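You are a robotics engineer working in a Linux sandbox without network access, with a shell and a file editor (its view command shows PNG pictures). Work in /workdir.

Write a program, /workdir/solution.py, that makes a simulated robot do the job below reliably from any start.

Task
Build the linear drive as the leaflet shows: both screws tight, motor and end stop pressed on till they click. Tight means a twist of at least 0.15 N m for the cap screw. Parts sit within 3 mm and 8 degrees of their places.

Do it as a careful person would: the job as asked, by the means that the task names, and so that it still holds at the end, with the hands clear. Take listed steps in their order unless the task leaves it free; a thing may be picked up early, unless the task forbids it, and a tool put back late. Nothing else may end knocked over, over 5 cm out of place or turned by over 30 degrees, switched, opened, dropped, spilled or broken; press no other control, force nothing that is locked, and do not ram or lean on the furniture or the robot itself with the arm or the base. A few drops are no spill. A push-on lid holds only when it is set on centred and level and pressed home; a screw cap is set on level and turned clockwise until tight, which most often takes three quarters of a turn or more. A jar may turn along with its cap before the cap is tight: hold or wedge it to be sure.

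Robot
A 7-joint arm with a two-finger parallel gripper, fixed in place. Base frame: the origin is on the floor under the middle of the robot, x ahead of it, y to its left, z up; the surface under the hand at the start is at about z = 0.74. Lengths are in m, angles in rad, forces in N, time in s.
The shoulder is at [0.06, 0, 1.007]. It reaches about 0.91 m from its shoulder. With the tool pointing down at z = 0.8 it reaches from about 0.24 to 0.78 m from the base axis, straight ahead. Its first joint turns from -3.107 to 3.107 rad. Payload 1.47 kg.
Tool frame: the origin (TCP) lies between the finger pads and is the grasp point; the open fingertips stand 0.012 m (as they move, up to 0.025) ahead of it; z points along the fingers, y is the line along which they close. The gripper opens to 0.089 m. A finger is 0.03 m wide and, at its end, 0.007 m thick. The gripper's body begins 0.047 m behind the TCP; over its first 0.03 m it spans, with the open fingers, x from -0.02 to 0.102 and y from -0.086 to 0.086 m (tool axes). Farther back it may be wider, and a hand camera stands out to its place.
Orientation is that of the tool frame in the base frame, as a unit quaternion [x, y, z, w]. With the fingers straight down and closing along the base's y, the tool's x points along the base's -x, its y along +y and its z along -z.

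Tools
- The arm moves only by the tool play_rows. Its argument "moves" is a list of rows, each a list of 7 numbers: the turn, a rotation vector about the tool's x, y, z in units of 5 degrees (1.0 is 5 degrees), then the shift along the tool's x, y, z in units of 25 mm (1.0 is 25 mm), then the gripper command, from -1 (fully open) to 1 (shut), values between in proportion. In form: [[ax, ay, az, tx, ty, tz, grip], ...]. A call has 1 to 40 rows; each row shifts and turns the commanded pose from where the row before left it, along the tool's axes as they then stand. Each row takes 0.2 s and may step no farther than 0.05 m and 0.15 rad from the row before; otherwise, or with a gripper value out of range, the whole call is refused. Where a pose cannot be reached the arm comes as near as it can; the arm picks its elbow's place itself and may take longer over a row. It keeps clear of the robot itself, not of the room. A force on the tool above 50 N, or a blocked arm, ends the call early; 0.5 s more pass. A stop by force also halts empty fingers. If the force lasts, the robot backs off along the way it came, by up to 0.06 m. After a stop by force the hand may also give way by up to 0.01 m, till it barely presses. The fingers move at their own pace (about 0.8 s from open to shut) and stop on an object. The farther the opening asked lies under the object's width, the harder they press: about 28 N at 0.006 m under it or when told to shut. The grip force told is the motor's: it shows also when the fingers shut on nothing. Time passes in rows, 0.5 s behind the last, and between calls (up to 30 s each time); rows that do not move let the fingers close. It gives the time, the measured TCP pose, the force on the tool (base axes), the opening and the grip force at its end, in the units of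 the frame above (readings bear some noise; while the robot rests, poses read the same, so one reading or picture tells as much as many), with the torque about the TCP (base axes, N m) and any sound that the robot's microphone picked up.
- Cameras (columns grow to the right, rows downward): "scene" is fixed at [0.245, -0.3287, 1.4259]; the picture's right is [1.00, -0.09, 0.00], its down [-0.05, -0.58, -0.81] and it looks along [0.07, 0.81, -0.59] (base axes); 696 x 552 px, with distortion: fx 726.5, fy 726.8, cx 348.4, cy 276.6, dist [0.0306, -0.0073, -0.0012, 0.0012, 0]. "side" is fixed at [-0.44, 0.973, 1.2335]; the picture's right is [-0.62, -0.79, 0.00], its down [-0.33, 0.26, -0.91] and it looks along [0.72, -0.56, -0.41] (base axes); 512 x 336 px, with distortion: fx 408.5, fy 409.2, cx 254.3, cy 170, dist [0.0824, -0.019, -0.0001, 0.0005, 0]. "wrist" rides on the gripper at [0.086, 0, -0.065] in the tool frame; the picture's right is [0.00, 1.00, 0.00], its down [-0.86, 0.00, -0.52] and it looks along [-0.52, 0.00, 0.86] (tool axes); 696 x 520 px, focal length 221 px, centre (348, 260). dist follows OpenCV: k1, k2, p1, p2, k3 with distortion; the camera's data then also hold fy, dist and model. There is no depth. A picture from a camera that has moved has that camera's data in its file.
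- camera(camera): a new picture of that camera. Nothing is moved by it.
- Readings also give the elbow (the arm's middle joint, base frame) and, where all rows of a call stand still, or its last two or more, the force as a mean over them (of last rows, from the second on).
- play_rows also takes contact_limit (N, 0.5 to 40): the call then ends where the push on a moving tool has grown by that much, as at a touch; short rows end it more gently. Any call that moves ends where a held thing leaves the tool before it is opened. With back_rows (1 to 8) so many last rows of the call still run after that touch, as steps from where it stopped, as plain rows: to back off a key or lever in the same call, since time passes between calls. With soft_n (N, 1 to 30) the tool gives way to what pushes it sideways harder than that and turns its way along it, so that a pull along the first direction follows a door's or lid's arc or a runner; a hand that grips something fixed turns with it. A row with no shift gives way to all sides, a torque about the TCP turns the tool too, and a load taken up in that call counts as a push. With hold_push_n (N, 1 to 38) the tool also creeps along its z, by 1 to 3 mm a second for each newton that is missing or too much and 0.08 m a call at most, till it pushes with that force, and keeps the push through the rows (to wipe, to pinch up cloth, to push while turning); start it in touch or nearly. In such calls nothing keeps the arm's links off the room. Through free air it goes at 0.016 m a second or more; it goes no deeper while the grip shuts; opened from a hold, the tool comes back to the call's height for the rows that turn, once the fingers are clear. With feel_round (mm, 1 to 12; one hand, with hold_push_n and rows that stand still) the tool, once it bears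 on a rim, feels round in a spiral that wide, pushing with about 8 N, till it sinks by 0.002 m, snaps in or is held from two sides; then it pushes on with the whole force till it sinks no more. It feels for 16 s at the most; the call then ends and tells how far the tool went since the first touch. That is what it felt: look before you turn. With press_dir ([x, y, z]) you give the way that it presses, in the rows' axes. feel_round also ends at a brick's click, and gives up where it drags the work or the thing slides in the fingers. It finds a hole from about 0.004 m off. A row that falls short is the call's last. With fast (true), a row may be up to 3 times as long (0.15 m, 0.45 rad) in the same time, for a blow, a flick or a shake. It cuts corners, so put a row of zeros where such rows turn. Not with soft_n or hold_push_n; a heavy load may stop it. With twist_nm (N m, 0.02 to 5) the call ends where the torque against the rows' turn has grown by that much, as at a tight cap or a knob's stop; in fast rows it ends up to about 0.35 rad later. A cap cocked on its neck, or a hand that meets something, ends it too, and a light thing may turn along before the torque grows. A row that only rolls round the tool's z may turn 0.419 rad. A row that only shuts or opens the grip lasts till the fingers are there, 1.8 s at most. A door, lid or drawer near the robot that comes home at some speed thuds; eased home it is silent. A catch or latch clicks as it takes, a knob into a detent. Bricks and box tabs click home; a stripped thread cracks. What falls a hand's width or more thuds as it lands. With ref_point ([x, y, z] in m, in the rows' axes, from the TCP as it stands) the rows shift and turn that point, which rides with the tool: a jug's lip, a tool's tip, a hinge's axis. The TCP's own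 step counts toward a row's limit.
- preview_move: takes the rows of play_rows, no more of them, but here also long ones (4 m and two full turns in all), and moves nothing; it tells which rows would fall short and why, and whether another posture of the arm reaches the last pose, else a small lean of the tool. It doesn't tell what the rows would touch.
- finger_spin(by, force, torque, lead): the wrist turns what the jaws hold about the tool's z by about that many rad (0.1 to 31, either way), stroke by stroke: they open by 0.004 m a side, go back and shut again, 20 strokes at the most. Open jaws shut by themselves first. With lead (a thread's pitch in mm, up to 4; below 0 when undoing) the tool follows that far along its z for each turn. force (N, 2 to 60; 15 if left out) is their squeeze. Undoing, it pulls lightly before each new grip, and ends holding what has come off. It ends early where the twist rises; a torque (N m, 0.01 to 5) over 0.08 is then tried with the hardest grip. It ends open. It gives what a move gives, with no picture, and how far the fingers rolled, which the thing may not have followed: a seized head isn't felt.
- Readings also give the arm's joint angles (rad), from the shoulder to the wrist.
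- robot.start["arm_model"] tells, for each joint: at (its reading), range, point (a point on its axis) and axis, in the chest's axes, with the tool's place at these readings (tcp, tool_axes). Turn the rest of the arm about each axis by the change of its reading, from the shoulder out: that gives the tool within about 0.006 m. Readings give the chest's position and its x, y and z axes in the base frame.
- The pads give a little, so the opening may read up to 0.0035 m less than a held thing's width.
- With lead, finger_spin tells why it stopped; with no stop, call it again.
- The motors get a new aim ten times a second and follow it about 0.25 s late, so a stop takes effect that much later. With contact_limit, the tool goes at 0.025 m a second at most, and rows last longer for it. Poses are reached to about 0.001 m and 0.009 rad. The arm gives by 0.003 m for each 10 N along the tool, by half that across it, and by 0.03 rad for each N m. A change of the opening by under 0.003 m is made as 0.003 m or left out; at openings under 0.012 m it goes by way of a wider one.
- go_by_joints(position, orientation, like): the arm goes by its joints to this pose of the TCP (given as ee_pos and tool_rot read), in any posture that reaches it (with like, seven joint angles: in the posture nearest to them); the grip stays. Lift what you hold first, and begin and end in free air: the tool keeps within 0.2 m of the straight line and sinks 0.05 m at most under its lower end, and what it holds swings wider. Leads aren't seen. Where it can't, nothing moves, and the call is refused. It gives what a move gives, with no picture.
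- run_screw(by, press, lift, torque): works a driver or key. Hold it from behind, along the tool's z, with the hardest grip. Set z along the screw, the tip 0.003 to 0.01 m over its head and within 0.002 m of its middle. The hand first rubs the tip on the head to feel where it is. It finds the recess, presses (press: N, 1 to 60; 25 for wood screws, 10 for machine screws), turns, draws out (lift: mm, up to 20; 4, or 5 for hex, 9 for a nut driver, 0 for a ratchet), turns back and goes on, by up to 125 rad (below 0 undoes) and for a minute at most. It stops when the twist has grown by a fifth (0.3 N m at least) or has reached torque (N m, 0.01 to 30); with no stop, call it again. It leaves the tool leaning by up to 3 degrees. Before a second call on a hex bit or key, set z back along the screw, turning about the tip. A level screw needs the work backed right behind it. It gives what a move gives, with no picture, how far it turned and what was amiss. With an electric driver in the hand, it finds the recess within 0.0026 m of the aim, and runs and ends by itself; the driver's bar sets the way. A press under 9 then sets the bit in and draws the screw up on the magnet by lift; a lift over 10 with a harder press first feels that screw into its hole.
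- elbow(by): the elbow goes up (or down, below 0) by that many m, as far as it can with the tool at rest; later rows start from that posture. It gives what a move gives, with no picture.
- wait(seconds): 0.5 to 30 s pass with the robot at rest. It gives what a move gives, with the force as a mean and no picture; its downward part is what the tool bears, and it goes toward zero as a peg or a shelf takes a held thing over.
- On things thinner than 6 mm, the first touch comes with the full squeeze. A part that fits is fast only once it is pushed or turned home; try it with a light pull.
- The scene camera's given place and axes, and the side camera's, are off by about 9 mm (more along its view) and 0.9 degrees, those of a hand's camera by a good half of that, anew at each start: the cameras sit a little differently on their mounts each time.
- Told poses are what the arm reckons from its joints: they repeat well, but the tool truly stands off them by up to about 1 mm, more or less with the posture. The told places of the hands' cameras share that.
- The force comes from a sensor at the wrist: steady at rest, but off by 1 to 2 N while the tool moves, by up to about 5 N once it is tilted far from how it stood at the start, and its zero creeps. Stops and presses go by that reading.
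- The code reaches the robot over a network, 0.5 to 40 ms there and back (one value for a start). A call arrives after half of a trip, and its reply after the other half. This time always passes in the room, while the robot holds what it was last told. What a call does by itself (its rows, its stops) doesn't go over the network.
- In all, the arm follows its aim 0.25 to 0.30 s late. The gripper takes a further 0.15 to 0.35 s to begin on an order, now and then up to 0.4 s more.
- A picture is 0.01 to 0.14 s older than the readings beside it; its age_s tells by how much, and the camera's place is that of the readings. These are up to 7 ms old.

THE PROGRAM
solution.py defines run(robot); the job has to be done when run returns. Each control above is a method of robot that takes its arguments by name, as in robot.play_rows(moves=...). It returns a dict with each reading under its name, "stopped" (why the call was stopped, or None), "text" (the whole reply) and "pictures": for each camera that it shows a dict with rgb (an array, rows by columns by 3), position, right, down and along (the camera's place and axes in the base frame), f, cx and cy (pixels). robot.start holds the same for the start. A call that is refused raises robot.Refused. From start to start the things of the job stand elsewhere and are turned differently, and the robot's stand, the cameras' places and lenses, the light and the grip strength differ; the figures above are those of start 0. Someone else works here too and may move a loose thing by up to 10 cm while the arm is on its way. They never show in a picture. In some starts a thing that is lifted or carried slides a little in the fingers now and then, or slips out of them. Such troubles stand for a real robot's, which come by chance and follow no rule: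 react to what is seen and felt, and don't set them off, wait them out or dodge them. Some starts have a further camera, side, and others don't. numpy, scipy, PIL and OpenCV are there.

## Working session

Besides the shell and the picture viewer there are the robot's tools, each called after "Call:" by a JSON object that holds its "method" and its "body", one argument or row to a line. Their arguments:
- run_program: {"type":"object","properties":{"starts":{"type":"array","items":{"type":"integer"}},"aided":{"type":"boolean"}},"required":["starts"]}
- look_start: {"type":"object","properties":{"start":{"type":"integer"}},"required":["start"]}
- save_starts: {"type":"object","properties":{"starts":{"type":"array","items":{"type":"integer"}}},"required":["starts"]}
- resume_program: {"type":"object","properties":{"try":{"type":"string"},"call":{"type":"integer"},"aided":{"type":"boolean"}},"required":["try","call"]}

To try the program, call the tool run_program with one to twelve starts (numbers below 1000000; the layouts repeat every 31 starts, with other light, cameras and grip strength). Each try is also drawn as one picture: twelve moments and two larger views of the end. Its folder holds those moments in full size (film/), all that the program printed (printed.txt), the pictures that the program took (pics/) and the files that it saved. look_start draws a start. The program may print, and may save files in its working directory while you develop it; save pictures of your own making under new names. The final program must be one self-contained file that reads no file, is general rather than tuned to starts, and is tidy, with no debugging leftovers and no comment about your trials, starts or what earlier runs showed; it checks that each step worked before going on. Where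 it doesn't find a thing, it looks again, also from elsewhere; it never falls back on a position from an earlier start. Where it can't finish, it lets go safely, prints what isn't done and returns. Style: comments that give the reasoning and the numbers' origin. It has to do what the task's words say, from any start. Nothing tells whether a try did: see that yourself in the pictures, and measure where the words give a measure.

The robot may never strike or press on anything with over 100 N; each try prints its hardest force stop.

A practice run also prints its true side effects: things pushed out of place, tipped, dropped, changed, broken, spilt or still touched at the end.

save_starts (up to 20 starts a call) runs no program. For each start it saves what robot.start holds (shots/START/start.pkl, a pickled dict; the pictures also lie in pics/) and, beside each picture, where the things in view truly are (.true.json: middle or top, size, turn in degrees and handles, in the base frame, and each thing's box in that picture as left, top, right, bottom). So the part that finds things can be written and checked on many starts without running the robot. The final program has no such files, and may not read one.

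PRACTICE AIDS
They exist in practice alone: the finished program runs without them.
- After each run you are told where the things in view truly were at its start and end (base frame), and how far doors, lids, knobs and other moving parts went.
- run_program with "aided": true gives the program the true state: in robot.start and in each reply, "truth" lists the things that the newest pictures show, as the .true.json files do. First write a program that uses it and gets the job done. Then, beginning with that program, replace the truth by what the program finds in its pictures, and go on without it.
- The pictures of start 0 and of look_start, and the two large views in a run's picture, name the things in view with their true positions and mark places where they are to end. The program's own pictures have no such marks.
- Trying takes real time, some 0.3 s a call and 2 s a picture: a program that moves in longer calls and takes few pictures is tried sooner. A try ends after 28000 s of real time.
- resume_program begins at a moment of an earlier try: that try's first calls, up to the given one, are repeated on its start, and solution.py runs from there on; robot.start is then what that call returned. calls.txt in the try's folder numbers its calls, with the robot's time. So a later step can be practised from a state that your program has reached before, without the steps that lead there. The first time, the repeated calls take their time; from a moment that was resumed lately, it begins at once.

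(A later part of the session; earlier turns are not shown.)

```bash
    def high_view(self, place, turn, lean):
        """A shot from high over a place, or as near to it as the arm reaches; none if it can't."""
        bearing = self.arm.bearing(place)
        tool = tool_pose((0, 0, 1.0), bearing + turn * DEG, lean * DEG)
        places = place - np.outer(np.arange(12) * 0.02, heading(bearing))
        tools = shifted(tool, (places - apply(tool, self.mount[:3, 3])) * [1, 1, 0])
        cost, joints = self.rate(tools, self.arm.width + MM, 0)
        best = np.argmax(np.isfinite(cost))
        with contextlib.suppress(Trouble):
            if np.isfinite(cost[best]):
                self.travel(tools[best], joints[best])
                return [self.shoot()]
        return []

    def look_round(self, aside=0.0):
        """Shots of the whole bench, from its nearer end on; aside shifts them all toward the robot and outward."""
        ends = [apply(self.housing.pose, (x, y, 0)) for x, y, *_ in (ROUND[0], ROUND[-2])]
        order = ROUND[::1 if np.argmin(norm(ends - self.arm.pose[:3, 3], axis=1)) == 0 else -1]
        return [shot for x, y, turn, lean in order
                for shot in self.high_view(apply(self.housing.pose, (x * (1 + 5 * aside), y - aside, 0)), turn, lean)]

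    def look_closely(self, guess):
        """The thing at about the place of this guess, however it lies; none if near shots don't show it there."""
        size = guess.shape.size
        self.add(guess, True)                       # to keep the hand off it
        shots = self.views(guess.middle, max(0.16, 1.25 * size), 3, (-20, 0, 20), skip=[guess])
        self.things.remove(guess)
        if shots:
            search = Search(guess.name, shots, self.things, guess.middle, max(0.015, size / 3), self.top)
            score, found = search.closely(guess.pose)
            found.checked = True
            return found if score > SURE - (0.25 if guess.name == "spindle" else 0.05) else None    # a thread blurs

    def seek(self, name, shots, centre, radius, tilts=(0, 90, 180)):
        """The thing in these shots, if they show it. All but sure matches on the bare bench get a closer look."""
        matches = Search(name, shots, self.things, centre, radius, self.top).roughly(stances(name, tilts))
        matches.sort(key=lambda match: 0.2 * (norm((match[1].middle - centre)[:2]) / radius) ** 2 - match[0])
        for score, guess in matches[:3]:
            if score > SURE and guess.upright and guess.bottom < TABLE + MM and 180 not in tilts:
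                settle(guess, shots, self.things, 2 * MM, spin=guess.shape.size < 0.1)
                return guess
            if score > 0.6 and (found := self.look_closely(guess)):
                return found

    def look_again(self, thing):
        """Find a thing that has been moved or has fallen: where it may have dropped in, near by, then all round."""
        arm, last, name = self.arm, np.r_[thing.middle[:2], TABLE + 0.02], thing.name
        self.strayed.remove(thing)
        self.things.remove(thing)
        arm.rise(max(TABLE + thing.shape.size + 0.04 - arm.pose[2, 3], 0.03), 0.01, contact_limit=10)
        hints = [hint for hint in self.hints if norm((apply(hint, thing.shape.middle) - last)[:2]) < 0.03]
        reach = 0.22 + 0.6 * thing.shape.size
        below = [Search(name, [], self.things, last, 0).rested(np.eye(4), last[None] + by)[0]
                 for by in (0, *0.035 * heading(np.arange(4) * np.pi / 2))]
        tries = [*[functools.partial(self.look_closely, Thing(name, hint)) for hint in hints],
                 lambda: self.seek(name, self.views(last, reach, 2, (25, 5)), last, 0.2),
                 lambda: self.look_closely(Thing(name, below[0])),      # white on metal, say, shows only by its edges
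                 lambda: self.seek(name, self.look_round(), last, 0.6),
                 *[functools.partial(self.look_closely, Thing(name, where)) for where in below[1:]],
                 lambda: self.seek(name, self.look_round(0.06), last, 0.9)]
        found = next(filter(None, (look() for look in tries)), None)
        if not found:
            raise Stuck(f"the {name} is nowhere to be seen")
        thing.pose, thing.checked, self.hints = found.pose, True, []
        self.things.append(thing)

    def align(self, shots):
        """The housing has a millimetre of play in its nest: follow it, and with it all that is built in."""
        seen = Thing(self.guide.name, self.guide.pose)
        others = self.others(self.guide) + ([Thing(self.held.name, self.arm.pose @ self.hold)] if self.held else [])
        share, count = fit(seen, shots, others, 1.5 * MM)
        change = seen.pose @ inv(self.guide.pose)
        if share > 0.5 and count > 100 and norm(seen.middle - self.guide.middle) < 2.5 * MM:
            for thing in self.built:
                thing.pose = change @ thing.pose

    # -- planning

    def plan(self, thing, choices, seat, then=0.0):
        """The cheapest way to take a thing to a seat with one of these Grips, or None; then adds to each place's cost."""
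        best, goals = None, shifted(seat.goals, UP * seat.short)
        for grip in choices:
            if len(grip.tools) and not (best and best.cost < 2):
                tools = thing.pose @ grip.tools
                take, take_joints = self.rate(tools, grip.width + SLACK, 0.05, [thing])
                take += grip.dislike + sum(norm(tools - failed, axis=(1, 2)) < 0.6 for failed in self.failed)
                ways = [way for way in np.argsort(take)[:40] if np.isfinite(take[way])]
                if ways:
                    put, put_joints = self.rate(goals[:, None] @ grip.tools[ways], grip.width + SLACK, seat.rise, [thing])
                    cost = put + take[ways] + np.c_[then] + 0.08 * abs(put_joints - take_joints[ways]).max(2)
                    place, i = np.unravel_index(np.argmin(cost), cost.shape)
                    if cost[place, i] < (best.cost if best else np.inf):
                        best = Way(cost[place, i], grip.width, grip.tools[ways[i]], place, take_joints[ways[i]],
                                   put_joints[place, i])
        return best

    def resting_places(self, thing, tilt=0):
        """Seats to leave a thing at: its socket, or else spots with room round them, well within reach and bench."""
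        if thing.name in SOCKETS:
            stand, x, floor, depth = SOCKETS[thing.name]
            yaws = np.array([0, 180]) if thing.name == "key" else YAWS
            return [Seat(self.the(stand), upright(np.array([x, 0, floor]) * MM, yaws * DEG), depth)]
        spots = apply(self.housing.pose, grid(np.arange(-0.44, 0.45, 0.02), np.arange(-0.24, 0.17, 0.02), [0]))
        reach = norm((spots - self.arm.pivots[0])[:, :2], axis=1)
        room = distance(self.others(thing), spots + UP * 3 * MM, 0.2) - thing.shape.size / 2
        worth = (np.minimum(room, 0.07) - 0.3 * abs(reach - 0.5) - 0.03 * norm(spots - thing.middle, axis=1)
                 + np.minimum(inside(self.top, spots), 0.12))
        chosen = []
        for i in np.argsort(-worth):
            if room[i] > 0.015 and len(chosen) < 6 and all(norm(spots[i] - other) > 0.06 for other in chosen):
                chosen.append(spots[i])
        stance = Thing(thing.name, pose(turn=(0, -tilt * DEG, 0)))
        places = upright((0, 0, 0), YAWS * DEG) @ shifted(stance.pose, -np.r_[stance.middle[:2], stance.bottom])
        return [Seat(Thing("nest", pose(spot)), places, 20) for spot in chosen]

    def shift(self, thing, wanted=()):
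        """Set a thing down elsewhere, upright or nearer to that, and so that one of the wanted Grips can take it."""
        tilt = tilt_of(thing.pose)
        if thing.shape.period < 1 and tilt > 6 * DEG:           # of a round thing, call the high side x
            thing.pose = thing.pose @ upright((0, 0, 0), np.arctan2(thing.pose[2, 1], thing.pose[2, 0]))
        leans = [0] + [30] * (thing.name in SQUAT and tilt > 45 * DEG) + [90] * (tilt > 115 * DEG)
        for lean in leans:
            seats = self.resting_places(thing, lean)
            choices = [pinch.grips(thing, seats[0].goals[0]) for pinch in PINCHES[thing.name]] if seats else []
            for seat in seats:
                then = np.min([(self.rate(seat.goals[:, None] @ grip.tools, grip.width + SLACK, 0.05, [thing])[0]
                                + grip.dislike).min(1) for grip in wanted], 0) if wanted and not lean else 0.0
                if way := self.plan(thing, choices, seat, then):
                    self.fetch(thing, way, seat)
                    self.place(way, seat)
                    if tilt > 6 * DEG:              # it may have toppled or rolled
                        self.strayed.append(thing)
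                    return
        self.clear_way(thing, [Grips(grip.width, thing.pose @ grip.tools, 0) for grip in choices], 0.05)

    def clear_way(self, thing, choices, rise):
        """Move a loose part aside that keeps the hand from all of these poses; they are Grips in the base frame."""
        loose = [t for t in self.others(thing) if not t.fixed and t.name not in ("key", "spindle")]
        for width, tools, _ in choices:
            cost = self.rate(tools, width + SLACK, rise, [thing, *loose])[0] if len(tools) else [np.inf]
            for other in loose if np.isfinite(cost).any() else ():
                rest = [t for t in loose if t is not other]
                if np.isinf(self.rate(tools[[np.argmin(cost)]], width + SLACK, rise, [thing, *rest])[0][0]):
                    if other not in self.moving:
                        self.moving.append(other)
                        return self.shift(other)
        self.lose(thing, f"the hand has no room for the {thing.name}")

    # -- moving parts

    def fetch(self, thing, way, seat):
        self.failed.append(thing.pose @ way.tool)
        self.hints = [thing.pose]
        self.pick(thing, way)
        self.hints.append(seat.goals[way.place])

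    def place(self, way, seat, finish=None):
        """Take the held part to a seat and leave it there; gives the shots taken as the hand withdraws."""
        arm = self.arm
        self.travel(shifted(seat.goals[way.place] @ inv(self.hold), UP * seat.rise), way.put)
        shot = self.check_hold()
        if seat.base is self.housing:
            self.align([shot])
        self.insert(seat, way.place)
        if finish:
            finish()
        self.let_go()
        shots = [self.shoot()]
        arm.rise(max(seat.rise, 0.04) + 0.01, 5 * MM, contact_limit=8)
        return shots + [self.shoot()]

    def put_aside(self):
        """Set the held part down as it is held."""
        for seat in self.resting_places(self.held):
            cost, joints = self.rate(seat.goals @ inv(self.hold), self.opening, seat.rise)
            if np.isfinite(cost).any():
                best = np.argmin(cost + 0.08 * abs(joints - self.arm.joints).max(1))
                self.hints, thing = [seat.goals[best]], self.held
                self.place(Way(0, 0, None, best, None, joints[best]), seat)
                self.strayed.append(thing)
                return
        raise Stuck(f"there is no room to set the {self.held.name} down")

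    def insert(self, seat, place):
        """Lower the held part into a seat by feel. If it catches, it is lifted off and tried a little differently."""
        arm, goal, spindle = self.arm, seat.goals[place], self.the("spindle").pose if seat.threaded else np.eye(4)

        def tool(height):
            # Till the upper bearing is in, the spindle leans about its foot.
            lean = spindle[:3, 2] * [1, 1, 0] * (goal[2, 3] + height - spindle[2, 3]) * (height > slow)
            turned = goal @ upright((0, 0, 0), TWISTS[twist] * seat.twist)
            return shifted(turned, UP * height + NUDGES[nudge] + lean) @ inv(self.hold)

        def height_now():
            return (arm.pose @ self.hold)[2, 3] - goal[2, 3]

        slow, end, nudge, twist = seat.entry + 4 * MM, seat.short - (1.5 * MM if seat.short else seat.slack), 0, 0
        while max(nudge, twist) < len(NUDGES):
            self.expect(arm.home_in(tool(height_now()), self.hold[:3, 3], contact_limit=12))
            if height_now() < slow + 2 * MM or not (arm.line(tool(slow), 5 * MM, contact_limit=4)
                                                    or arm.home_in(tool(slow), self.hold[:3, 3], contact_limit=6)):
                arm.rise(end - height_now(), 2 * MM, contact_limit=seat.push)
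            if height_now() >= seat.short + seat.slack:
                self.check_hold()
            if height_now() < seat.short + seat.slack:
                return
            if seat.twist and height_now() < seat.entry - 6 * MM:       # it is in its bore, but the flats don't meet
                twist += 1
            else:
                nudge += 1
                twist = nudge % 5 * (seat.entry < 0.02)
            self.expect(arm.rise(3 * MM))
        raise Trouble(f"the {self.held.name} won't go home")

    def inspect(self, thing, seat, shots):
        """Whether these shots show a part in its seat; if they don't, it is looked for."""
        self.align(shots)
        seen = Thing(thing.name, thing.pose)
        share, _ = fit(seen, shots, self.others(thing), 2 * MM, free=(1, 1, 1, 0, 0, thing.shape.period > 0))
        if share > 0.45 and seat.holds(seen) and thing not in self.strayed:
            return True
        self.strayed = [thing, *(other for other in self.strayed if other is not thing)]
        self.hints = [thing.pose]
        self.look_again(thing)
        return seat.holds(thing)

    def install(self, name, seat, choices, midway=None, finish=None):
        """Fetch a part with one of these Grips and leave it in a seat; midway and finish are done while it is held."""
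        def attempt():
            loose = [t for t in self.things if t.name == name and not t.fixed]
            for thing in loose if not (midway or finish) else ():
                if seat.holds(thing):               # it has slipped right into place
                    return thing
            ways = [self.plan(t, choices, seat) if tilt_of(t.pose) < 6 * DEG else None for t in loose]
            thing, way = min(zip(loose, ways), key=lambda pair: pair[1].cost if pair[1] else 99 + tilt_of(pair[0].pose))
            if not way:
                return self.prepare(thing, choices, seat)
            self.fetch(thing, way, seat)
            if midway:
                midway()
            shots = self.place(way, seat, finish)
            thing.pose = shifted(thing.pose, UP * (seat.goals[0, 2, 3] - thing.pose[2, 3]))
            return self.inspect(thing, seat, shots) and thing

        self.moving = []
        thing = self.persist(attempt)
        thing.pose, thing.fixed = seat.goals[np.argmin(abs(yaw_of(inv(seat.goals) @ thing.pose)))], True
        self.built += [thing] * (seat.base is self.housing)
        return thing

    def prepare(self, thing, choices, seat):
        """No grip suits both where a part is and its seat: make room at the seat, or move the part."""
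        goals, wanted = shifted(seat.goals, UP * seat.short), []
        for grip in choices:
            cost = self.rate(goals[:, None] @ grip.tools, grip.width + SLACK, seat.rise, [thing])[0].min(0) + grip.dislike
            if len(best := [way for way in np.argsort(cost)[:6] if np.isfinite(cost[way])]):
                wanted.append(Grips(grip.width, grip.tools[best], cost[best]))
        if wanted:
            self.shift(thing, wanted)
        else:
            self.clear_way(thing, [Grips(g.width, (goals[:, None] @ g.tools).reshape(-1, 4, 4), 0) for g in choices],
                           seat.rise)
E
mv src/f_job.py src_v1/f_job_mid.py
cat > src/g_job.py <<'E'


# ---------------------------------------------------------------- the job

OVER_SPINDLE = (-38, -30, -46)      # leans at which the spindle passes behind the hand
# How each part is held to build it in; a second entry is a second choice.
GRIPS = {
    "black bearing": [grips(35, 6, (0, 12, -12), bite=2)],
    "gear": [grips(33.8, 14, (0, 15, 30, -15), bite=2)],
    "pinion": [grips(19.6, 17, (0, 12, -12), bite=2)],
    "spindle": [grips(16, 142, (0, 15, 30))],
    "cover": [grips(44.6, 5.7, (0,), (-37, 37), x=PINION_AXIS, ahead=25)],
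    "screw": [grips(13, 13.8, (0, 15, 30, -15), bite=2)],
    "key": [grips(18, 89, (0,), (0, 180))],
    "orange bearing": [grips(42, 4.5, OVER_SPINDLE, bite=2)],
    "ring": [grips(46, 1.5, OVER_SPINDLE)],
    "far half nut": [grips(30, 3, OVER_SPINDLE, (180,), ahead=9),
                     grips(29, 3, OVER_SPINDLE, (162, 198), ahead=9, dislike=1.5)],
    "near half nut": [grips(30, 3, OVER_SPINDLE, (0,), ahead=20),
                      grips(29, 3, OVER_SPINDLE, (-18, 18), ahead=20, dislike=1.5)],
    "carriage": [grips(40, 22.5, OVER_SPINDLE, bite=2)],
    "motor": [grips(37.2, 50, (0, -15, -30, 15))],
    "end stop": [grips(26, 5, (0, 15, 30, -15, -30))],
}
# Plain and big parts are looked for first, so that their colours can't be taken for another part's.
LOOSE = ("cover", "gear", "motor", "ring", "carriage", "pinion", "end stop", "orange bearing", "black bearing",
         "half nut", "half nut", "screw", "screw")
SPINDLE_TOP, DOWEL_TOP = 192, 55                    # mm over the bench


class Job(Work):
    """The steps of the leaflet. Seats are in the housing's frame: x toward the pinion, z from the bench."""

    def seat(self, x, y, z, entry, yaws=YAWS, **how):
        rise = (SPINDLE_TOP + 8 if how.get("threaded") else DOWEL_TOP + 12) - z
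        return Seat(self.housing, upright(np.array([x, y, z]) * MM, np.array(yaws) * DEG), entry, rise, **how)

    def build_in(self, name, *place, **how):
        return self.install(name, self.seat(*place, **how), GRIPS[name])

    # -- finding everything

    def find_housing(self):
        """In the pictures of the start, else by swinging the arm round."""
        pictures, shoulder = self.robot.start["pictures"], self.arm.pivots[0]
        bearing = self.arm.bearing(self.arm.pose[:3, 3])
        first = [[self.shoot(pictures["wrist"])], [Shot(pictures["scene"], camera_pose(pictures["scene"]), np.eye(4))]]
        later = (self.high_view(shoulder + 0.42 * heading(bearing + turn), 0, 25) for turn in (0, 0.6, -0.6, 1.2, -1.2))
        for shots in filter(None, itertools.chain(first, later)):
            for score, found in Search("housing in its nest", shots, [], shoulder, 0.8).roughly()[:1]:
                if score > 0.9:
                    return Thing("housing", found.pose)
        raise Stuck("the housing is nowhere to be seen")

    def survey(self):
        housing = self.housing = self.guide = self.find_housing()
        self.arm.grip(0)
        shots = self.high_view(housing.middle, 0, 25)
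        settle(housing, shots, [], 0.03, spin=True)
        shots += self.look_round()
        self.mount = calibrate(housing, shots, [], 0.016)
        self.top = bench_top(shots, housing.middle)
        self.built = [self.add(housing, True)]
        self.add(Thing("nest", housing.pose), True)
        facing = [upright((0, 0, 0), yaw_of(housing.pose) + turn * DEG) for turn in range(-30, 31, 6)]
        for score, leaflet in Search("leaflet", shots, self.things, apply(housing.pose, (0, 0.3, 0)), 0.3).roughly(facing)[:1]:
            if score > 0.7:
                self.add(leaflet, True)
        for name in ("key", "spindle"):
            stand, _, floor, _ = SOCKETS[name]
            stand = self.add(self.locate(stand, shots), True)
            self.add(Thing(name, shifted(stand.pose, UP * floor * MM)))
        self.floor = TABLE + 0.06                   # about as high as the motor, till all parts are known
        for name in LOOSE:
            self.add(self.locate(name, shots))
        self.floor = TABLE
        # Near and slanted shots tell a shift of the camera from a turn of it.
        close = self.views(apply(housing.pose, (0, 0, 0.046)), 0.15, 6, (5, 35, -25))
        self.mount = calibrate(housing, close + shots, self.others(housing), 3 * MM)
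        for thing in self.others(housing):
            if thing.name in LOOSE or "stand" in thing.name:
                settle(thing, close + shots, self.others(thing), 2 * MM)

    def locate(self, name, shots):
        centre = self.housing.middle
        found = (self.seek(name, shots, centre, 0.6, (0, 80) if name == "screw" else (0,))
                 or self.seek(name, self.look_round(0.06), centre, 0.8))
        if not found:
            raise Stuck(f"the {name} is nowhere to be seen")
        return found

    # -- the steps

    def gears(self):
        gear = self.build_in("gear", SPINDLE_AXIS, 0, 22, 3)
        self.measure_gear(gear, 2)
        # A gap of the pinion must meet the gear's nearest tooth; the gear has twice as many.
        local = inv(self.housing.pose) @ gear.pose
        tooth = wrap(yaw_of(local), np.pi / 14) + local[1, 3] / 0.035
        self.build_in("pinion", PINION_AXIS, 0, 22, 12, (np.arange(14) + 0.5) * 360 / 14 - 2 * tooth / DEG, twist=5)

    def measure_gear(self, gear, count):
        """The gear lies loose in its pocket till the spindle is in."""
        shots = self.views(gear.middle, 0.14, count, (20, 5), skip=[gear])
        self.align(shots)
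        settle(gear, shots, self.others(gear), 3 * MM)
        return shots

    def spindle(self):
        gear = self.the("gear")
        shots = self.measure_gear(gear, 3)
        hub = Thing("gear hub", gear.pose)
        settle(hub, shots, self.others(gear), MM, spin=True)
        flats = yaw_of(inv(self.housing.pose) @ hub.pose) / DEG
        self.build_in("spindle", SPINDLE_AXIS, 0, 12, 34, flats + np.arange(0, 360, 60), twist=6)
        self.measure_spindle()

    def measure_spindle(self):
        """Till the upper bearing is in, the spindle leans by a degree or so about its foot."""
        spindle = self.the("spindle")
        shots = self.views(apply(spindle.pose, (0, 0, 0.15)), 0.2, 2, (5, 20), skip=[spindle])
        self.align(shots)
        seen, foot = Thing("spindle", spindle.pose), spindle.pose[:3, 3]
        fit(seen, shots, self.others(spindle), 4 * MM, free=(1, 1, 0, 1, 1, 0))
        spindle.pose = pose(foot, np.cross(UP, unit(apply(seen.pose, (0, 0, 0.18)) - foot)))

    def cover(self):
        self.guide = self.build_in("cover", 0, 0, 46.7, 8, [0], threaded=True)

    def screws(self):
        loose = [self.build_in("screw", *hole, 46, 6) for hole in SCREW_HOLES]

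        def tighten_all():
            while loose:
                self.tighten(loose[0])
                loose.pop(0)

        # The key goes back as it stood, not turned by half.
        stand, _, floor, depth = SOCKETS["key"]
        self.install("key", Seat(self.the(stand), pose([[0, 0, floor * MM]]), depth), GRIPS["key"], tighten_all)
        self.measure_spindle()

    def tighten(self, screw):
        """Run a screw down with the held key. Its head goes down by 7 mm, 1.25 mm for each turn."""
        arm, head = self.arm, apply(screw.pose, (0, 0, 0.021))
        home = self.housing.pose[2, 3] + 0.060
        # The handle swings round with the wrist, so the wrist starts from the middle of its range.
        tools = tool_pose(head + UP * self.hold[2, 3], arm.bearing(head) + np.array([0.0, 0.5, -0.5]))
        cost, joints = self.rate(shifted(tools, UP * 6 * MM), arm.width, 0.03)
        tool = tools[np.argmin(cost)]
        self.travel(shifted(tool, UP * 0.025), joints[np.argmin(cost)])
        self.hints = [shifted(arm.pose @ self.hold, -UP * 0.028)]
        self.align([self.check_hold()])
        for _ in range(10):
            head, tip = apply(screw.pose, (0, 0, 0.021)), self.hold[:3, 3]
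            self.expect(arm.home_in(shifted(tool, head + UP * 5 * MM - apply(tool, tip)), tip, contact_limit=8))
            stopped = arm.note(self.robot.run_screw(by=60, press=10, lift=5, torque=TORQUE)) or ""
            sunk = min((arm.reply.get("turned") or 0) / (2 * np.pi) * 1.25 * MM, head[2] - home)
            tight = "twist" in stopped and apply(arm.pose, tip)[2] < home + MM
            screw.pose = shifted(screw.pose, -UP * (head[2] - home if tight else sunk))
            arm.rise(head[2] + 8 * MM - apply(arm.pose, tip)[2], 3 * MM)
            if tight:
                return
            self.check_hold()
        raise Trouble("a screw is not tight")

    def half_nuts(self):
        """Each is set on the ring a little off the thread, where the fingers have room; then both are squeezed on."""
        sides, nuts = {90: (4, "far half nut"), -90: (-2, "near half nut")}, {}

        def attempt():
            for yaw, (off, grip) in sides.items():
                if yaw not in nuts:
                    nuts[yaw] = self.install("half nut", self.seat(SPINDLE_AXIS, off, 78, 2, [yaw], threaded=True),
                                             GRIPS[grip])
            shut, shots = self.squeeze(list(nuts.values()))
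            for yaw, nut in list(nuts.items()):
                seat = self.seat(SPINDLE_AXIS, 0, 78, 2, [yaw])
                nut.pose = seat.goals[0]
                if not self.inspect(nut, seat, shots):
                    nut.fixed = False
                    self.built.remove(nuts.pop(yaw))
            return shut and len(nuts) == 2

        self.persist(attempt, 4)

    def squeeze(self, nuts):
        """Close the fingers round both half nuts; tells whether these then measure their 30 mm, and gives shots."""
        arm, centre = self.arm, self.seat(SPINDLE_AXIS, 0, 78, 2, [0]).goals[0]
        tools = centre @ grips(30, 2, OVER_SPINDLE, (0, 180, 15, -15, 165, 195)).tools
        cost, joints = self.rate(tools, 0.052, 0.12, nuts)
        if np.isinf(cost).all():
            self.clear_way(nuts[0], [Grips(0.052 - SLACK, tools, 0)], 0.12)
            raise Trouble("the hand had no room at the half nuts")
        best = np.argmin(cost + np.repeat([0, 1], [6, 12]))
        arm.grip(0.052)
        self.travel(shifted(tools[best], UP * 0.12), joints[best])
        self.expect(arm.home_in(shifted(tools[best], UP * 0.12)))
        shut = False
        if not arm.line(tools[best], 5 * MM, contact_limit=4):
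            for opening in (0.038, 0.032, 0.024):
                arm.grip(opening)
            shut = 0.027 < arm.width < 0.031
            arm.grip(0.04)
        shots = [self.shoot()]
        arm.rise(0.12, 5 * MM, contact_limit=8)
        return shut, shots + [self.shoot()]

    def press_on(self, name, seat, force):
        """Set a part on and press it till its catch is heard: in the fingers, and if they slide, with their tips."""
        arm = self.arm

        def press(force):
            for push in (force, force + 6):
                if "snap" not in arm.heard:
                    arm.play([np.zeros(6)] * 15, hold_push_n=push)
            arm.play([np.zeros(6)] * 10, hold_push_n=1)
            return "snap" in arm.heard

        def with_tips():
            top = apply(part.pose, (0, 0, part.shape.high[2])) + UP * seat.short
            tools = tool_pose(top + UP * (fingertip(0) + 0.015), YAWS * DEG)
            cost, joints = self.rate(tools, MM, 0.02)
            if np.isinf(cost).all():
                raise Stuck(f"the {name} has not clicked")
            arm.grip(0)
            self.travel(tools[np.argmin(cost)], joints[np.argmin(cost)])
            arm.rise(-0.017 - seat.short, 2 * MM, contact_limit=4)
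            clicked = press(30)
            arm.rise(0.04)
            if not clicked:
                raise Trouble(f"the {name} has not clicked")
            return True

        arm.heard = ""
        part = self.install(name, seat, GRIPS[name], finish=lambda: press(force))
        if "snap" not in arm.heard:
            self.persist(with_tips, 3)

    def steps(self):
        on_spindle = functools.partial(self.build_in, threaded=True)
        return {
            "finding the parts": self.survey,
            "the black bearing": lambda: self.build_in("black bearing", SPINDLE_AXIS, 0, 11, 5),
            "the gears": self.gears,
            "the spindle": self.spindle,
            "the cover": self.cover,
            "the screws": self.screws,
            "the orange bearing": lambda: on_spindle("orange bearing", SPINDLE_AXIS, 0, 56, 17, short=3),
            "the ring": lambda: on_spindle("ring", SPINDLE_AXIS, 0, 68, 5, push=10),
            "the half nuts": self.half_nuts,
            "the carriage": lambda: on_spindle("carriage", SPINDLE_AXIS, 0, 78, 26, (0, 180)),
            "the motor": lambda: self.press_on("motor", self.seat(PINION_AXIS, 0, 37, 15, short=1), 25),
            "the end stop": lambda: self.press_on(
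                "end stop", self.seat(SPINDLE_AXIS, 0, 179, 13, short=10, threaded=True), 20),
        }

    def give_up(self):
        """Set down what the hand holds, if need be just where it is, and draw the hand up."""
        with contextlib.suppress(Trouble, Stuck):
            if self.arm.laden:
                self.put_aside()
        with contextlib.suppress(Trouble):
            if self.arm.laden:
                self.arm.rise(TABLE - self.lowest(self.arm.pose), 8 * MM, contact_limit=4)
        if self.held:
            self.let_go()
        self.arm.rise(max(1.0 - self.arm.pose[2, 3], 0.0), 0.01, contact_limit=10)


def run(robot):
    job = Job(robot)
    steps = job.steps()
    for name, step in list(steps.items()):
        try:
            step()
        except (Trouble, Stuck, robot.Refused) as reason:
            job.give_up()
            print(f"Stopped: {reason}. Not done: {', '.join(steps)}.")
            return
        del steps[name]
    print("The linear drive is built.")
E
sed -i 's/^SPINDLE_TOP, DOWEL_TOP = 192, 55 .*/&\nTORQUE = 0.3                                        # N m: twice what the task calls tight/' src/g_job.py
sed -i 's/^        self.failed = \[\]   .*/&\n        self.moving = []                            # parts that were moved out of the way for the present one/' src/f_work.py
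cat > x2.py <<'E'
# ---- dev logging
import traceback as _tb
_N={'small black ball bearing':'black bearing','white gear wheel':'gear','brass pinion':'pinion','short threaded spindle':'spindle','blue housing cover':'cover','large orange ball bearing':'orange bearing','red buffer ring':'ring','bronze half nut':'half nut','green nut carriage':'carriage','cap screw':'screw','yellow end stop':'end stop','black motor':'motor','gear housing':'housing','tee handled hex key':'key'}
def _err(job,name,where,t=None):
    seen=getattr(job.robot,'seen',None) or []
    c=[t for t in seen if _N.get(t['name'])==name]
    if not c: return '(unseen)'
    sh=SHAPES[name];m=apply(where,{'housing':(0,0,.0299)}.get(name,sh.middle))
    t=min(c,key=lambda t:norm(t['centre']-m));d=(m-t['centre'])*1e3
    dy=np.degrees(wrap(yaw_of(where)-np.radians(t['yaw']),sh.period)) if sh.period else 0
    return '(%.1f %.1f %.1f|%.0f tilt %.0f/%s)'%(*d,dy,np.degrees(tilt_of(where)),t.get('tilt'))
def _T(job): return '%d %.0fs'%(job.robot.n,job.robot.last['time_s'])
def _wrap(cls,name,after=None,before=None):
    f=getattr(cls,name)
    def g(s,*a,**k):
        if before: before(s,*a,**k)
        try: r=f(s,*a,**k)
        except (Trouble,Stuck) as e:
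            if not getattr(e,'logged',0): log('   !!',_T(s) if hasattr(s,'robot') else '',name,repr(e));e.logged=1
            raise
        if after: after(s,r,*a,**k)
        return r
    setattr(cls,name,g)
_fit0=fit;_lastfit=[0,0]
def fit(*a,**k):
    r=_fit0(*a,**k);_lastfit[:]=r;return r
_settle0=settle;_lastsettle=[0]
def settle(*a,**k):
    _lastsettle[0]=_settle0(*a,**k);return _lastsettle[0]
_wrap(Search,'roughly',lambda s,r,*a:s.radius<.5 or not r or r[0][0]<SURE and 1 and log('   rough',s.name,[(round(float(a),2),t.middle.round(3).tolist()) for a,t in r[:3]]))
_wrap(Search,'closely',lambda s,r,*a:log('   closely',s.name,'%.2f'%r[0],r[1].middle))
def _b_install(s,name,*a,**k): s.robot.tag=name;log(_T(s),'INSTALL',name)
_wrap(Work,'install',before=_b_install)
def _lean(w): return np.degrees(np.arcsin(w[2,0]))
def _b_pick(s,t,way):
    w=t.pose@way.tool;log(' ',_T(s),'pick',t.name,t.middle,'w %.0f lean %.0f cost %.1f'%(way.width*1e3,_lean(w),way.cost))
_wrap(Bench,'pick',lambda s,r,t,*a,**k:log('   picked w %.4f F %.0f err'%(s.arm.width,s.arm.reply['finger_force']),_err(s,t.name,t.pose),'share %.2f'%_lastsettle[0]),_b_pick)
def _b_ch(s): s._h=s.hold
def _a_ch(s,r):
    d=s.hold@inv(s._h);log('   ',_T(s),'hold err',_err(s,s.held.name,s.arm.pose@s.hold),'' if np.allclose(d,np.eye(4)) else 'SLID %s %.1f'%((s.hold-s._h)[:3,3]*1e3,turn_of(d)[1]/DEG))
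_wrap(Bench,'check_hold',_a_ch,_b_ch)
_wrap(Work,'insert',lambda s,r,seat,p:log('   ',_T(s),'inserted h %.1f'%(1e3*((s.arm.pose@s.hold)[2,3]-seat.goals[p,2,3])),'lean %.0f'%_lean(s.arm.pose),'guide',_err(s,s.guide.name,s.guide.pose)))
def _b_la(s,t): log('  ',_T(s),'LOOK AGAIN',t.name,t.middle,'lastfit %.2f %d'%tuple(_lastfit),_err(s,t.name,t.pose))
_wrap(Work,'look_again',lambda s,r,t:log('  ',_T(s),'found',t.name,t.middle,_err(s,t.name,t.pose)),_b_la)
_wrap(Work,'inspect',lambda s,r,t,seat,*a:log('    inspect',r,'%.2f'%_lastfit[0],'seat',_err(s,t.name,seat.goals[np.argmin(abs(yaw_of(inv(seat.goals)@t.pose)))])))
_wrap(Job,'measure_gear',lambda s,r,g,*a:log('    gear',_err(s,'gear',g.pose)))
_wrap(Job,'measure_spindle',lambda s,r:log('    spindle',_err(s,'spindle',s.the('spindle').pose)))
_wrap(Work,'shift',before=lambda s,t,*a:log('  SHIFT',t.name))
_wrap(Work,'clear_way',before=lambda s,t,*a:log('  CLEAR WAY',t.name))
_wrap(Work,'put_aside',before=lambda s:log('  PUT ASIDE',s.held.name))
_wrap(Job,'press_on',lambda s,r,*a:log('    click',s.arm.heard.split()))
_wrap(Job,'squeeze',lambda s,r,*a:log('    squeeze',r[0]))
_wrap(Job,'tighten',lambda s,r,t:log('   ',_T(s),'tight',_err(s,'screw',t.pose)))
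_wrap(Bench,'travel');_wrap(Work,'place');_wrap(Work,'persist')
_note0=Arm.note
def _note(s,reply):
    if 'turned' in reply: log('      screw:',reply['stopped'],'turned %.1f z %.4f w %.4f'%(reply['turned'] or 0,reply['ee_pos'][2],reply['gripper_width']))
    return _note0(s,reply)
Arm.note=_note
def _a_survey(s,r):
    log(_T(s),'surveyed; mount',(inv(s.told_mount)@s.mount)[:3,3]*1e3,turn_of(inv(s.told_mount)@s.mount)/DEG)
    s.robot.seen=list(s.robot.all.values())
    log('   ',*[t.name[:4]+_err(s,t.name,t.pose).split('|')[0] for t in s.things if t.name in _N.values()])
_wrap(Job,'survey',_a_survey)
_shoot0=Bench.shoot
def _shoot(s,picture=None):
    n=len(s.strayed);r=_shoot0(s,picture)
    for t in getattr(s.robot,'seen',None) or []: s.robot.all[(t['name'],tuple(t['centre']))]=t
    for t in s.strayed[n:]: log('    STRAYED',t.name,_err(s,t.name,t.pose))
    return r
Bench.shoot=_shoot
if globals().get('SKIP_TIGHTEN'): Job.tighten=lambda s,screw:None
_run0=run
def run(robot):
    r=Rec(robot);r.all={};r.seen=None
    try: _run0(r)
    except Exception: log(_tb.format_exc());print(_tb.format_exc()[-300:])
    import resource
    log('END',r.n,r.last['time_s'],'cpu %.0f'%_tm.process_time(),'MB',resource.getrusage(0).ru_maxrss//1024)
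E
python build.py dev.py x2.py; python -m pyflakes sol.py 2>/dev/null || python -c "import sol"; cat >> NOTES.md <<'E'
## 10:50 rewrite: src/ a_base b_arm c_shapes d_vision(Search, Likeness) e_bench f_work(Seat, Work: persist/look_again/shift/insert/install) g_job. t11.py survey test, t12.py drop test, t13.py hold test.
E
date
```

```text
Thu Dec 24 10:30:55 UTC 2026
```

```bash
cd /workdir; wc -l src/*.py; cat src/a_base.py src/b_arm.py
```

```text
    78 src/a_base.py
   123 src/b_arm.py
   226 src/c_shapes.py
   476 src/d_vision.py
   308 src/e_bench.py
   356 src/f_work.py
   283 src/g_job.py
  1850 total
import collections
import contextlib
import functools
import itertools

import cv2
import numpy as np
from scipy.optimize import least_squares
from scipy.spatial import ConvexHull
from scipy.spatial.transform import Rotation

MM = 1e-3
DEG = np.pi / 180
TABLE = 0.74                        # height of the bench top, from the task
UP = np.array([0.0, 0.0, 1.0])
inv, norm = np.linalg.inv, np.linalg.norm


class Trouble(Exception):
    """A step went wrong in a way that a fresh look and another try may mend."""


class Stuck(Exception):
    """The job can't be finished."""


# ---------------------------------------------------------------- poses (4 x 4 matrices, also in stacks)

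def wrap(angle, period=2 * np.pi):
    return (angle + period / 2) % period - period / 2


def heading(angle):
    return np.stack([np.cos(angle), np.sin(angle), np.zeros_like(angle, dtype=float)], -1)


def pose(place=(0, 0, 0), turn=(0, 0, 0)):
    """The pose with this origin and this rotation vector."""
    place, turn = np.broadcast_arrays(np.asarray(place, float), np.asarray(turn, float))
    out = np.zeros(place.shape[:-1] + (4, 4))
    out[..., :3, :3] = Rotation.from_rotvec(turn.reshape(-1, 3).copy()).as_matrix().reshape(out[..., :3, :3].shape)
    out[..., :3, 3] = place
    out[..., 3, 3] = 1
    return out


def upright(place, yaw=0.0):
    return pose(place, np.multiply.outer(yaw, UP))


def tool_pose(place, yaw, lean=0.0):
    """Fingers down with the camera side toward yaw; a lean over 0 lifts the camera side."""
    return upright(place, yaw) @ np.diag([1.0, -1, -1, 1]) @ pose(turn=np.multiply.outer(lean, [0, 1, 0]))


def shifted(frame, by):
    return pose(by) @ frame


def apply(frame, points):
    return np.asarray(points, float) @ np.swapaxes(frame[..., :3, :3], -1, -2) + (
        frame[..., None, :3, 3] if frame.ndim > 2 else frame[:3, 3])


def yaw_of(frame):
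    return np.arctan2(frame[..., 1, 0], frame[..., 0, 0])


def tilt_of(frame):
    return np.arccos(np.clip(frame[..., 2, 2], -1, 1))


def turn_of(matrix):
    return Rotation.from_matrix(matrix[..., :3, :3]).as_rotvec()


def unit(vectors):
    return vectors / (norm(vectors, axis=-1, keepdims=True) + 1e-12)


# ---------------------------------------------------------------- the arm

OPEN = 0.0887                       # widest opening, as the gripper reads it


def fingertip(opening):
    """How far the tips stand ahead of the TCP: the fingers swing on 55 mm links (12 mm open, 25 mm at most)."""
    return np.sqrt(0.055 ** 2 - (opening / 2 - 0.0089) ** 2) - 0.030


class Arm:
    """The arm's readings, its kinematics, and moves to poses in the base frame."""

    def __init__(self, robot):
        self.robot = robot
        model = robot.start["arm_model"]
        chest = np.array(robot.start["chest position"])
        self.zero, self.limits = np.array(model["at"]), np.array(model["range"])
        self.pivots = np.array(model["point"]) + chest
        self.axes = np.array(model["axis"]) / norm(model["axis"], axis=1)[:, None]
        self.home = pose(chest + model["tcp"], turn_of(np.array(model["tool_axes"]).T))
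        self.opening = OPEN
        self.laden = 0.0                            # the width of what the fingers hold
        self.heard = ""
        self.note(robot.start)

    def note(self, reply):
        self.reply = reply
        self.pose = pose(reply["ee_pos"], Rotation.from_quat(reply["tool_rot"]).as_rotvec())
        self.joints = np.array(reply["joint angles"])
        self.force = np.array(reply.get("mean force", reply["ft_force"]))
        self.width = reply["gripper_width"]
        self.heard += str(reply.get("heard") or "") + " "
        if self.laden and (self.width < self.laden - 4 * MM or "left the tool" in (reply["stopped"] or "")):
            self.laden = 0.0
            raise Trouble("a part has slipped out of the fingers")
        return reply["stopped"]

    def bearing(self, place):
        """The direction from the shoulder to a place."""
        away = place - self.pivots[0]
        return np.arctan2(away[..., 1], away[..., 0])

    def chain(self, joints):
        """Tool poses, joint places and joint axes for a stack of joint angles."""
        frame = np.tile(np.eye(4), (len(joints), 1, 1))
        pivots, axes = [], []
        for pivot, axis, angle in zip(self.pivots, self.axes, (joints - self.zero).T):
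            pivots.append(frame[:, :3, :3] @ pivot + frame[:, :3, 3])
            axes.append(frame[:, :3, :3] @ axis)
            frame = frame @ pose(pivot, np.outer(angle, axis)) @ pose(-pivot)
        return frame @ self.home, np.stack(pivots, 1), np.stack(axes, 1)

    def solve(self, targets, seed=None):
        """Joint angles for a stack of tool poses, and what each posture costs (infinite: out of reach).

        The spare joint keeps the elbow on top, and swings it only to keep the wrist's joints off their stops.
        """
        count = len(targets)
        if seed is None:                            # the wrist may be straight or rolled either way
            rolls = np.repeat([0.0, -1.5, 1.5], count)
            targets = np.tile(targets, (3, 1, 1))
            joints = np.tile([0, 0.3, 0, 1.7, 0, 0.8, 0], (3 * count, 1))
            joints[:, 0], joints[:, 4] = self.bearing(targets[:, :3, 3]), rolls
            joints[:, 6] = wrap(joints[:, 0] - yaw_of(targets) - rolls)
        else:
            joints = np.broadcast_to(seed, (count, 7)).copy()
        for _ in range(18):
            tool, pivots, axes = self.chain(joints)
            miss = np.c_[targets[:, :3, 3] - tool[:, :3, 3], turn_of(targets @ inv(tool)) * 0.3]
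            jacobian = np.concatenate([np.cross(axes, tool[:, None, :3, 3] - pivots), axes * 0.3], 2)
            over = joints - np.clip(joints, self.limits[:, 0] + 0.5, self.limits[:, 1] - 0.5)
            pull = 9 * over + joints * [0, 0, 1, 0, 0.03, 0, 0]
            stiff = 9 * (over != 0) + np.array([0.3, 0.3, 1, 0.3, 0.3, 0.3, 0.3])
            gram = jacobian @ np.swapaxes(jacobian, 1, 2) + 1e-5 * stiff[..., None] * np.eye(7)
            step = np.linalg.solve(gram, jacobian @ miss[..., None] - 1e-5 * pull[..., None])[..., 0]
            joints += step * np.minimum(1, 0.5 / abs(step).max(1, keepdims=True, initial=1e-9))
        # The arm is stretched straight at 0.4 rad of joint 4; nearer than 0.3 rad to that it follows badly.
        good = (norm(miss, axis=1) < MM) & (abs(over).max(1) < 0.35) & (joints[:, 3] > 0.7) & (abs(joints[:, 2]) < 1)
        cost = np.where(good, (pull * joints).sum(1) / 3 + np.maximum(1.1 - joints[:, 3], 0), np.inf)
        best = np.argmin(cost.reshape(-1, count), 0) * count + np.arange(count)
        return joints[best], cost[best]

    def play(self, rows, **options):
        grip = float(np.clip(1 - 2 * self.opening / OPEN, -1, 1))
        return self.note(self.robot.play_rows(moves=[[*map(float, row), grip] for row in rows], **options))

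    def line(self, target, step=0.03, **options):
        """Go straight to a pose in steps of that length and come to rest; tells why it stopped short, if it did."""
        change = inv(self.pose) @ target
        shift, turn = change[:3, 3], turn_of(change)
        count = int(np.clip(np.ceil(max(norm(shift) / step, norm(turn) / 0.1)), 1, 39))
        rows = [np.r_[turn / count / (5 * DEG), pose(turn=-turn * i / count)[:3, :3] @ shift / count / 0.025]
                for i in range(count)]
        return self.play(rows + [np.zeros(6)], **options)

    def reach(self, target):
        """The same through free air, unless the tool is there already."""
        return self.line(target) if norm((target - self.pose)[:3, 3]) > 2 * MM else None

    def rise(self, by, step=0.03, **options):
        return self.line(shifted(self.pose, UP * by), step, **options)

    def home_in(self, target, point=(0, 0, 0), **options):
        """Go to a pose, and mend what is left at that point of the tool's frame: aims come in steps of 0.7 mm."""
        for _ in range(4):
            if norm((apply(target, point) - apply(self.pose, point)) * [1, 1, 0.5]) < 0.35 * MM:
                break
            if stopped := self.line(target, **options):
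                return stopped

    def jump(self, joints):
        """Go by the joints, which also puts the elbow where solve wants it."""
        target = self.chain(joints[None])[0][0]
        quaternion = Rotation.from_matrix(target[:3, :3]).as_quat()
        return self.note(self.robot.go_by_joints(position=target[:3, 3].tolist(), orientation=quaternion.tolist(),
                                                 like=joints.tolist()))

    def grip(self, opening):
        self.opening = min(max(opening, 0.0), OPEN)
        return self.play([np.zeros(6)] * 2)
```

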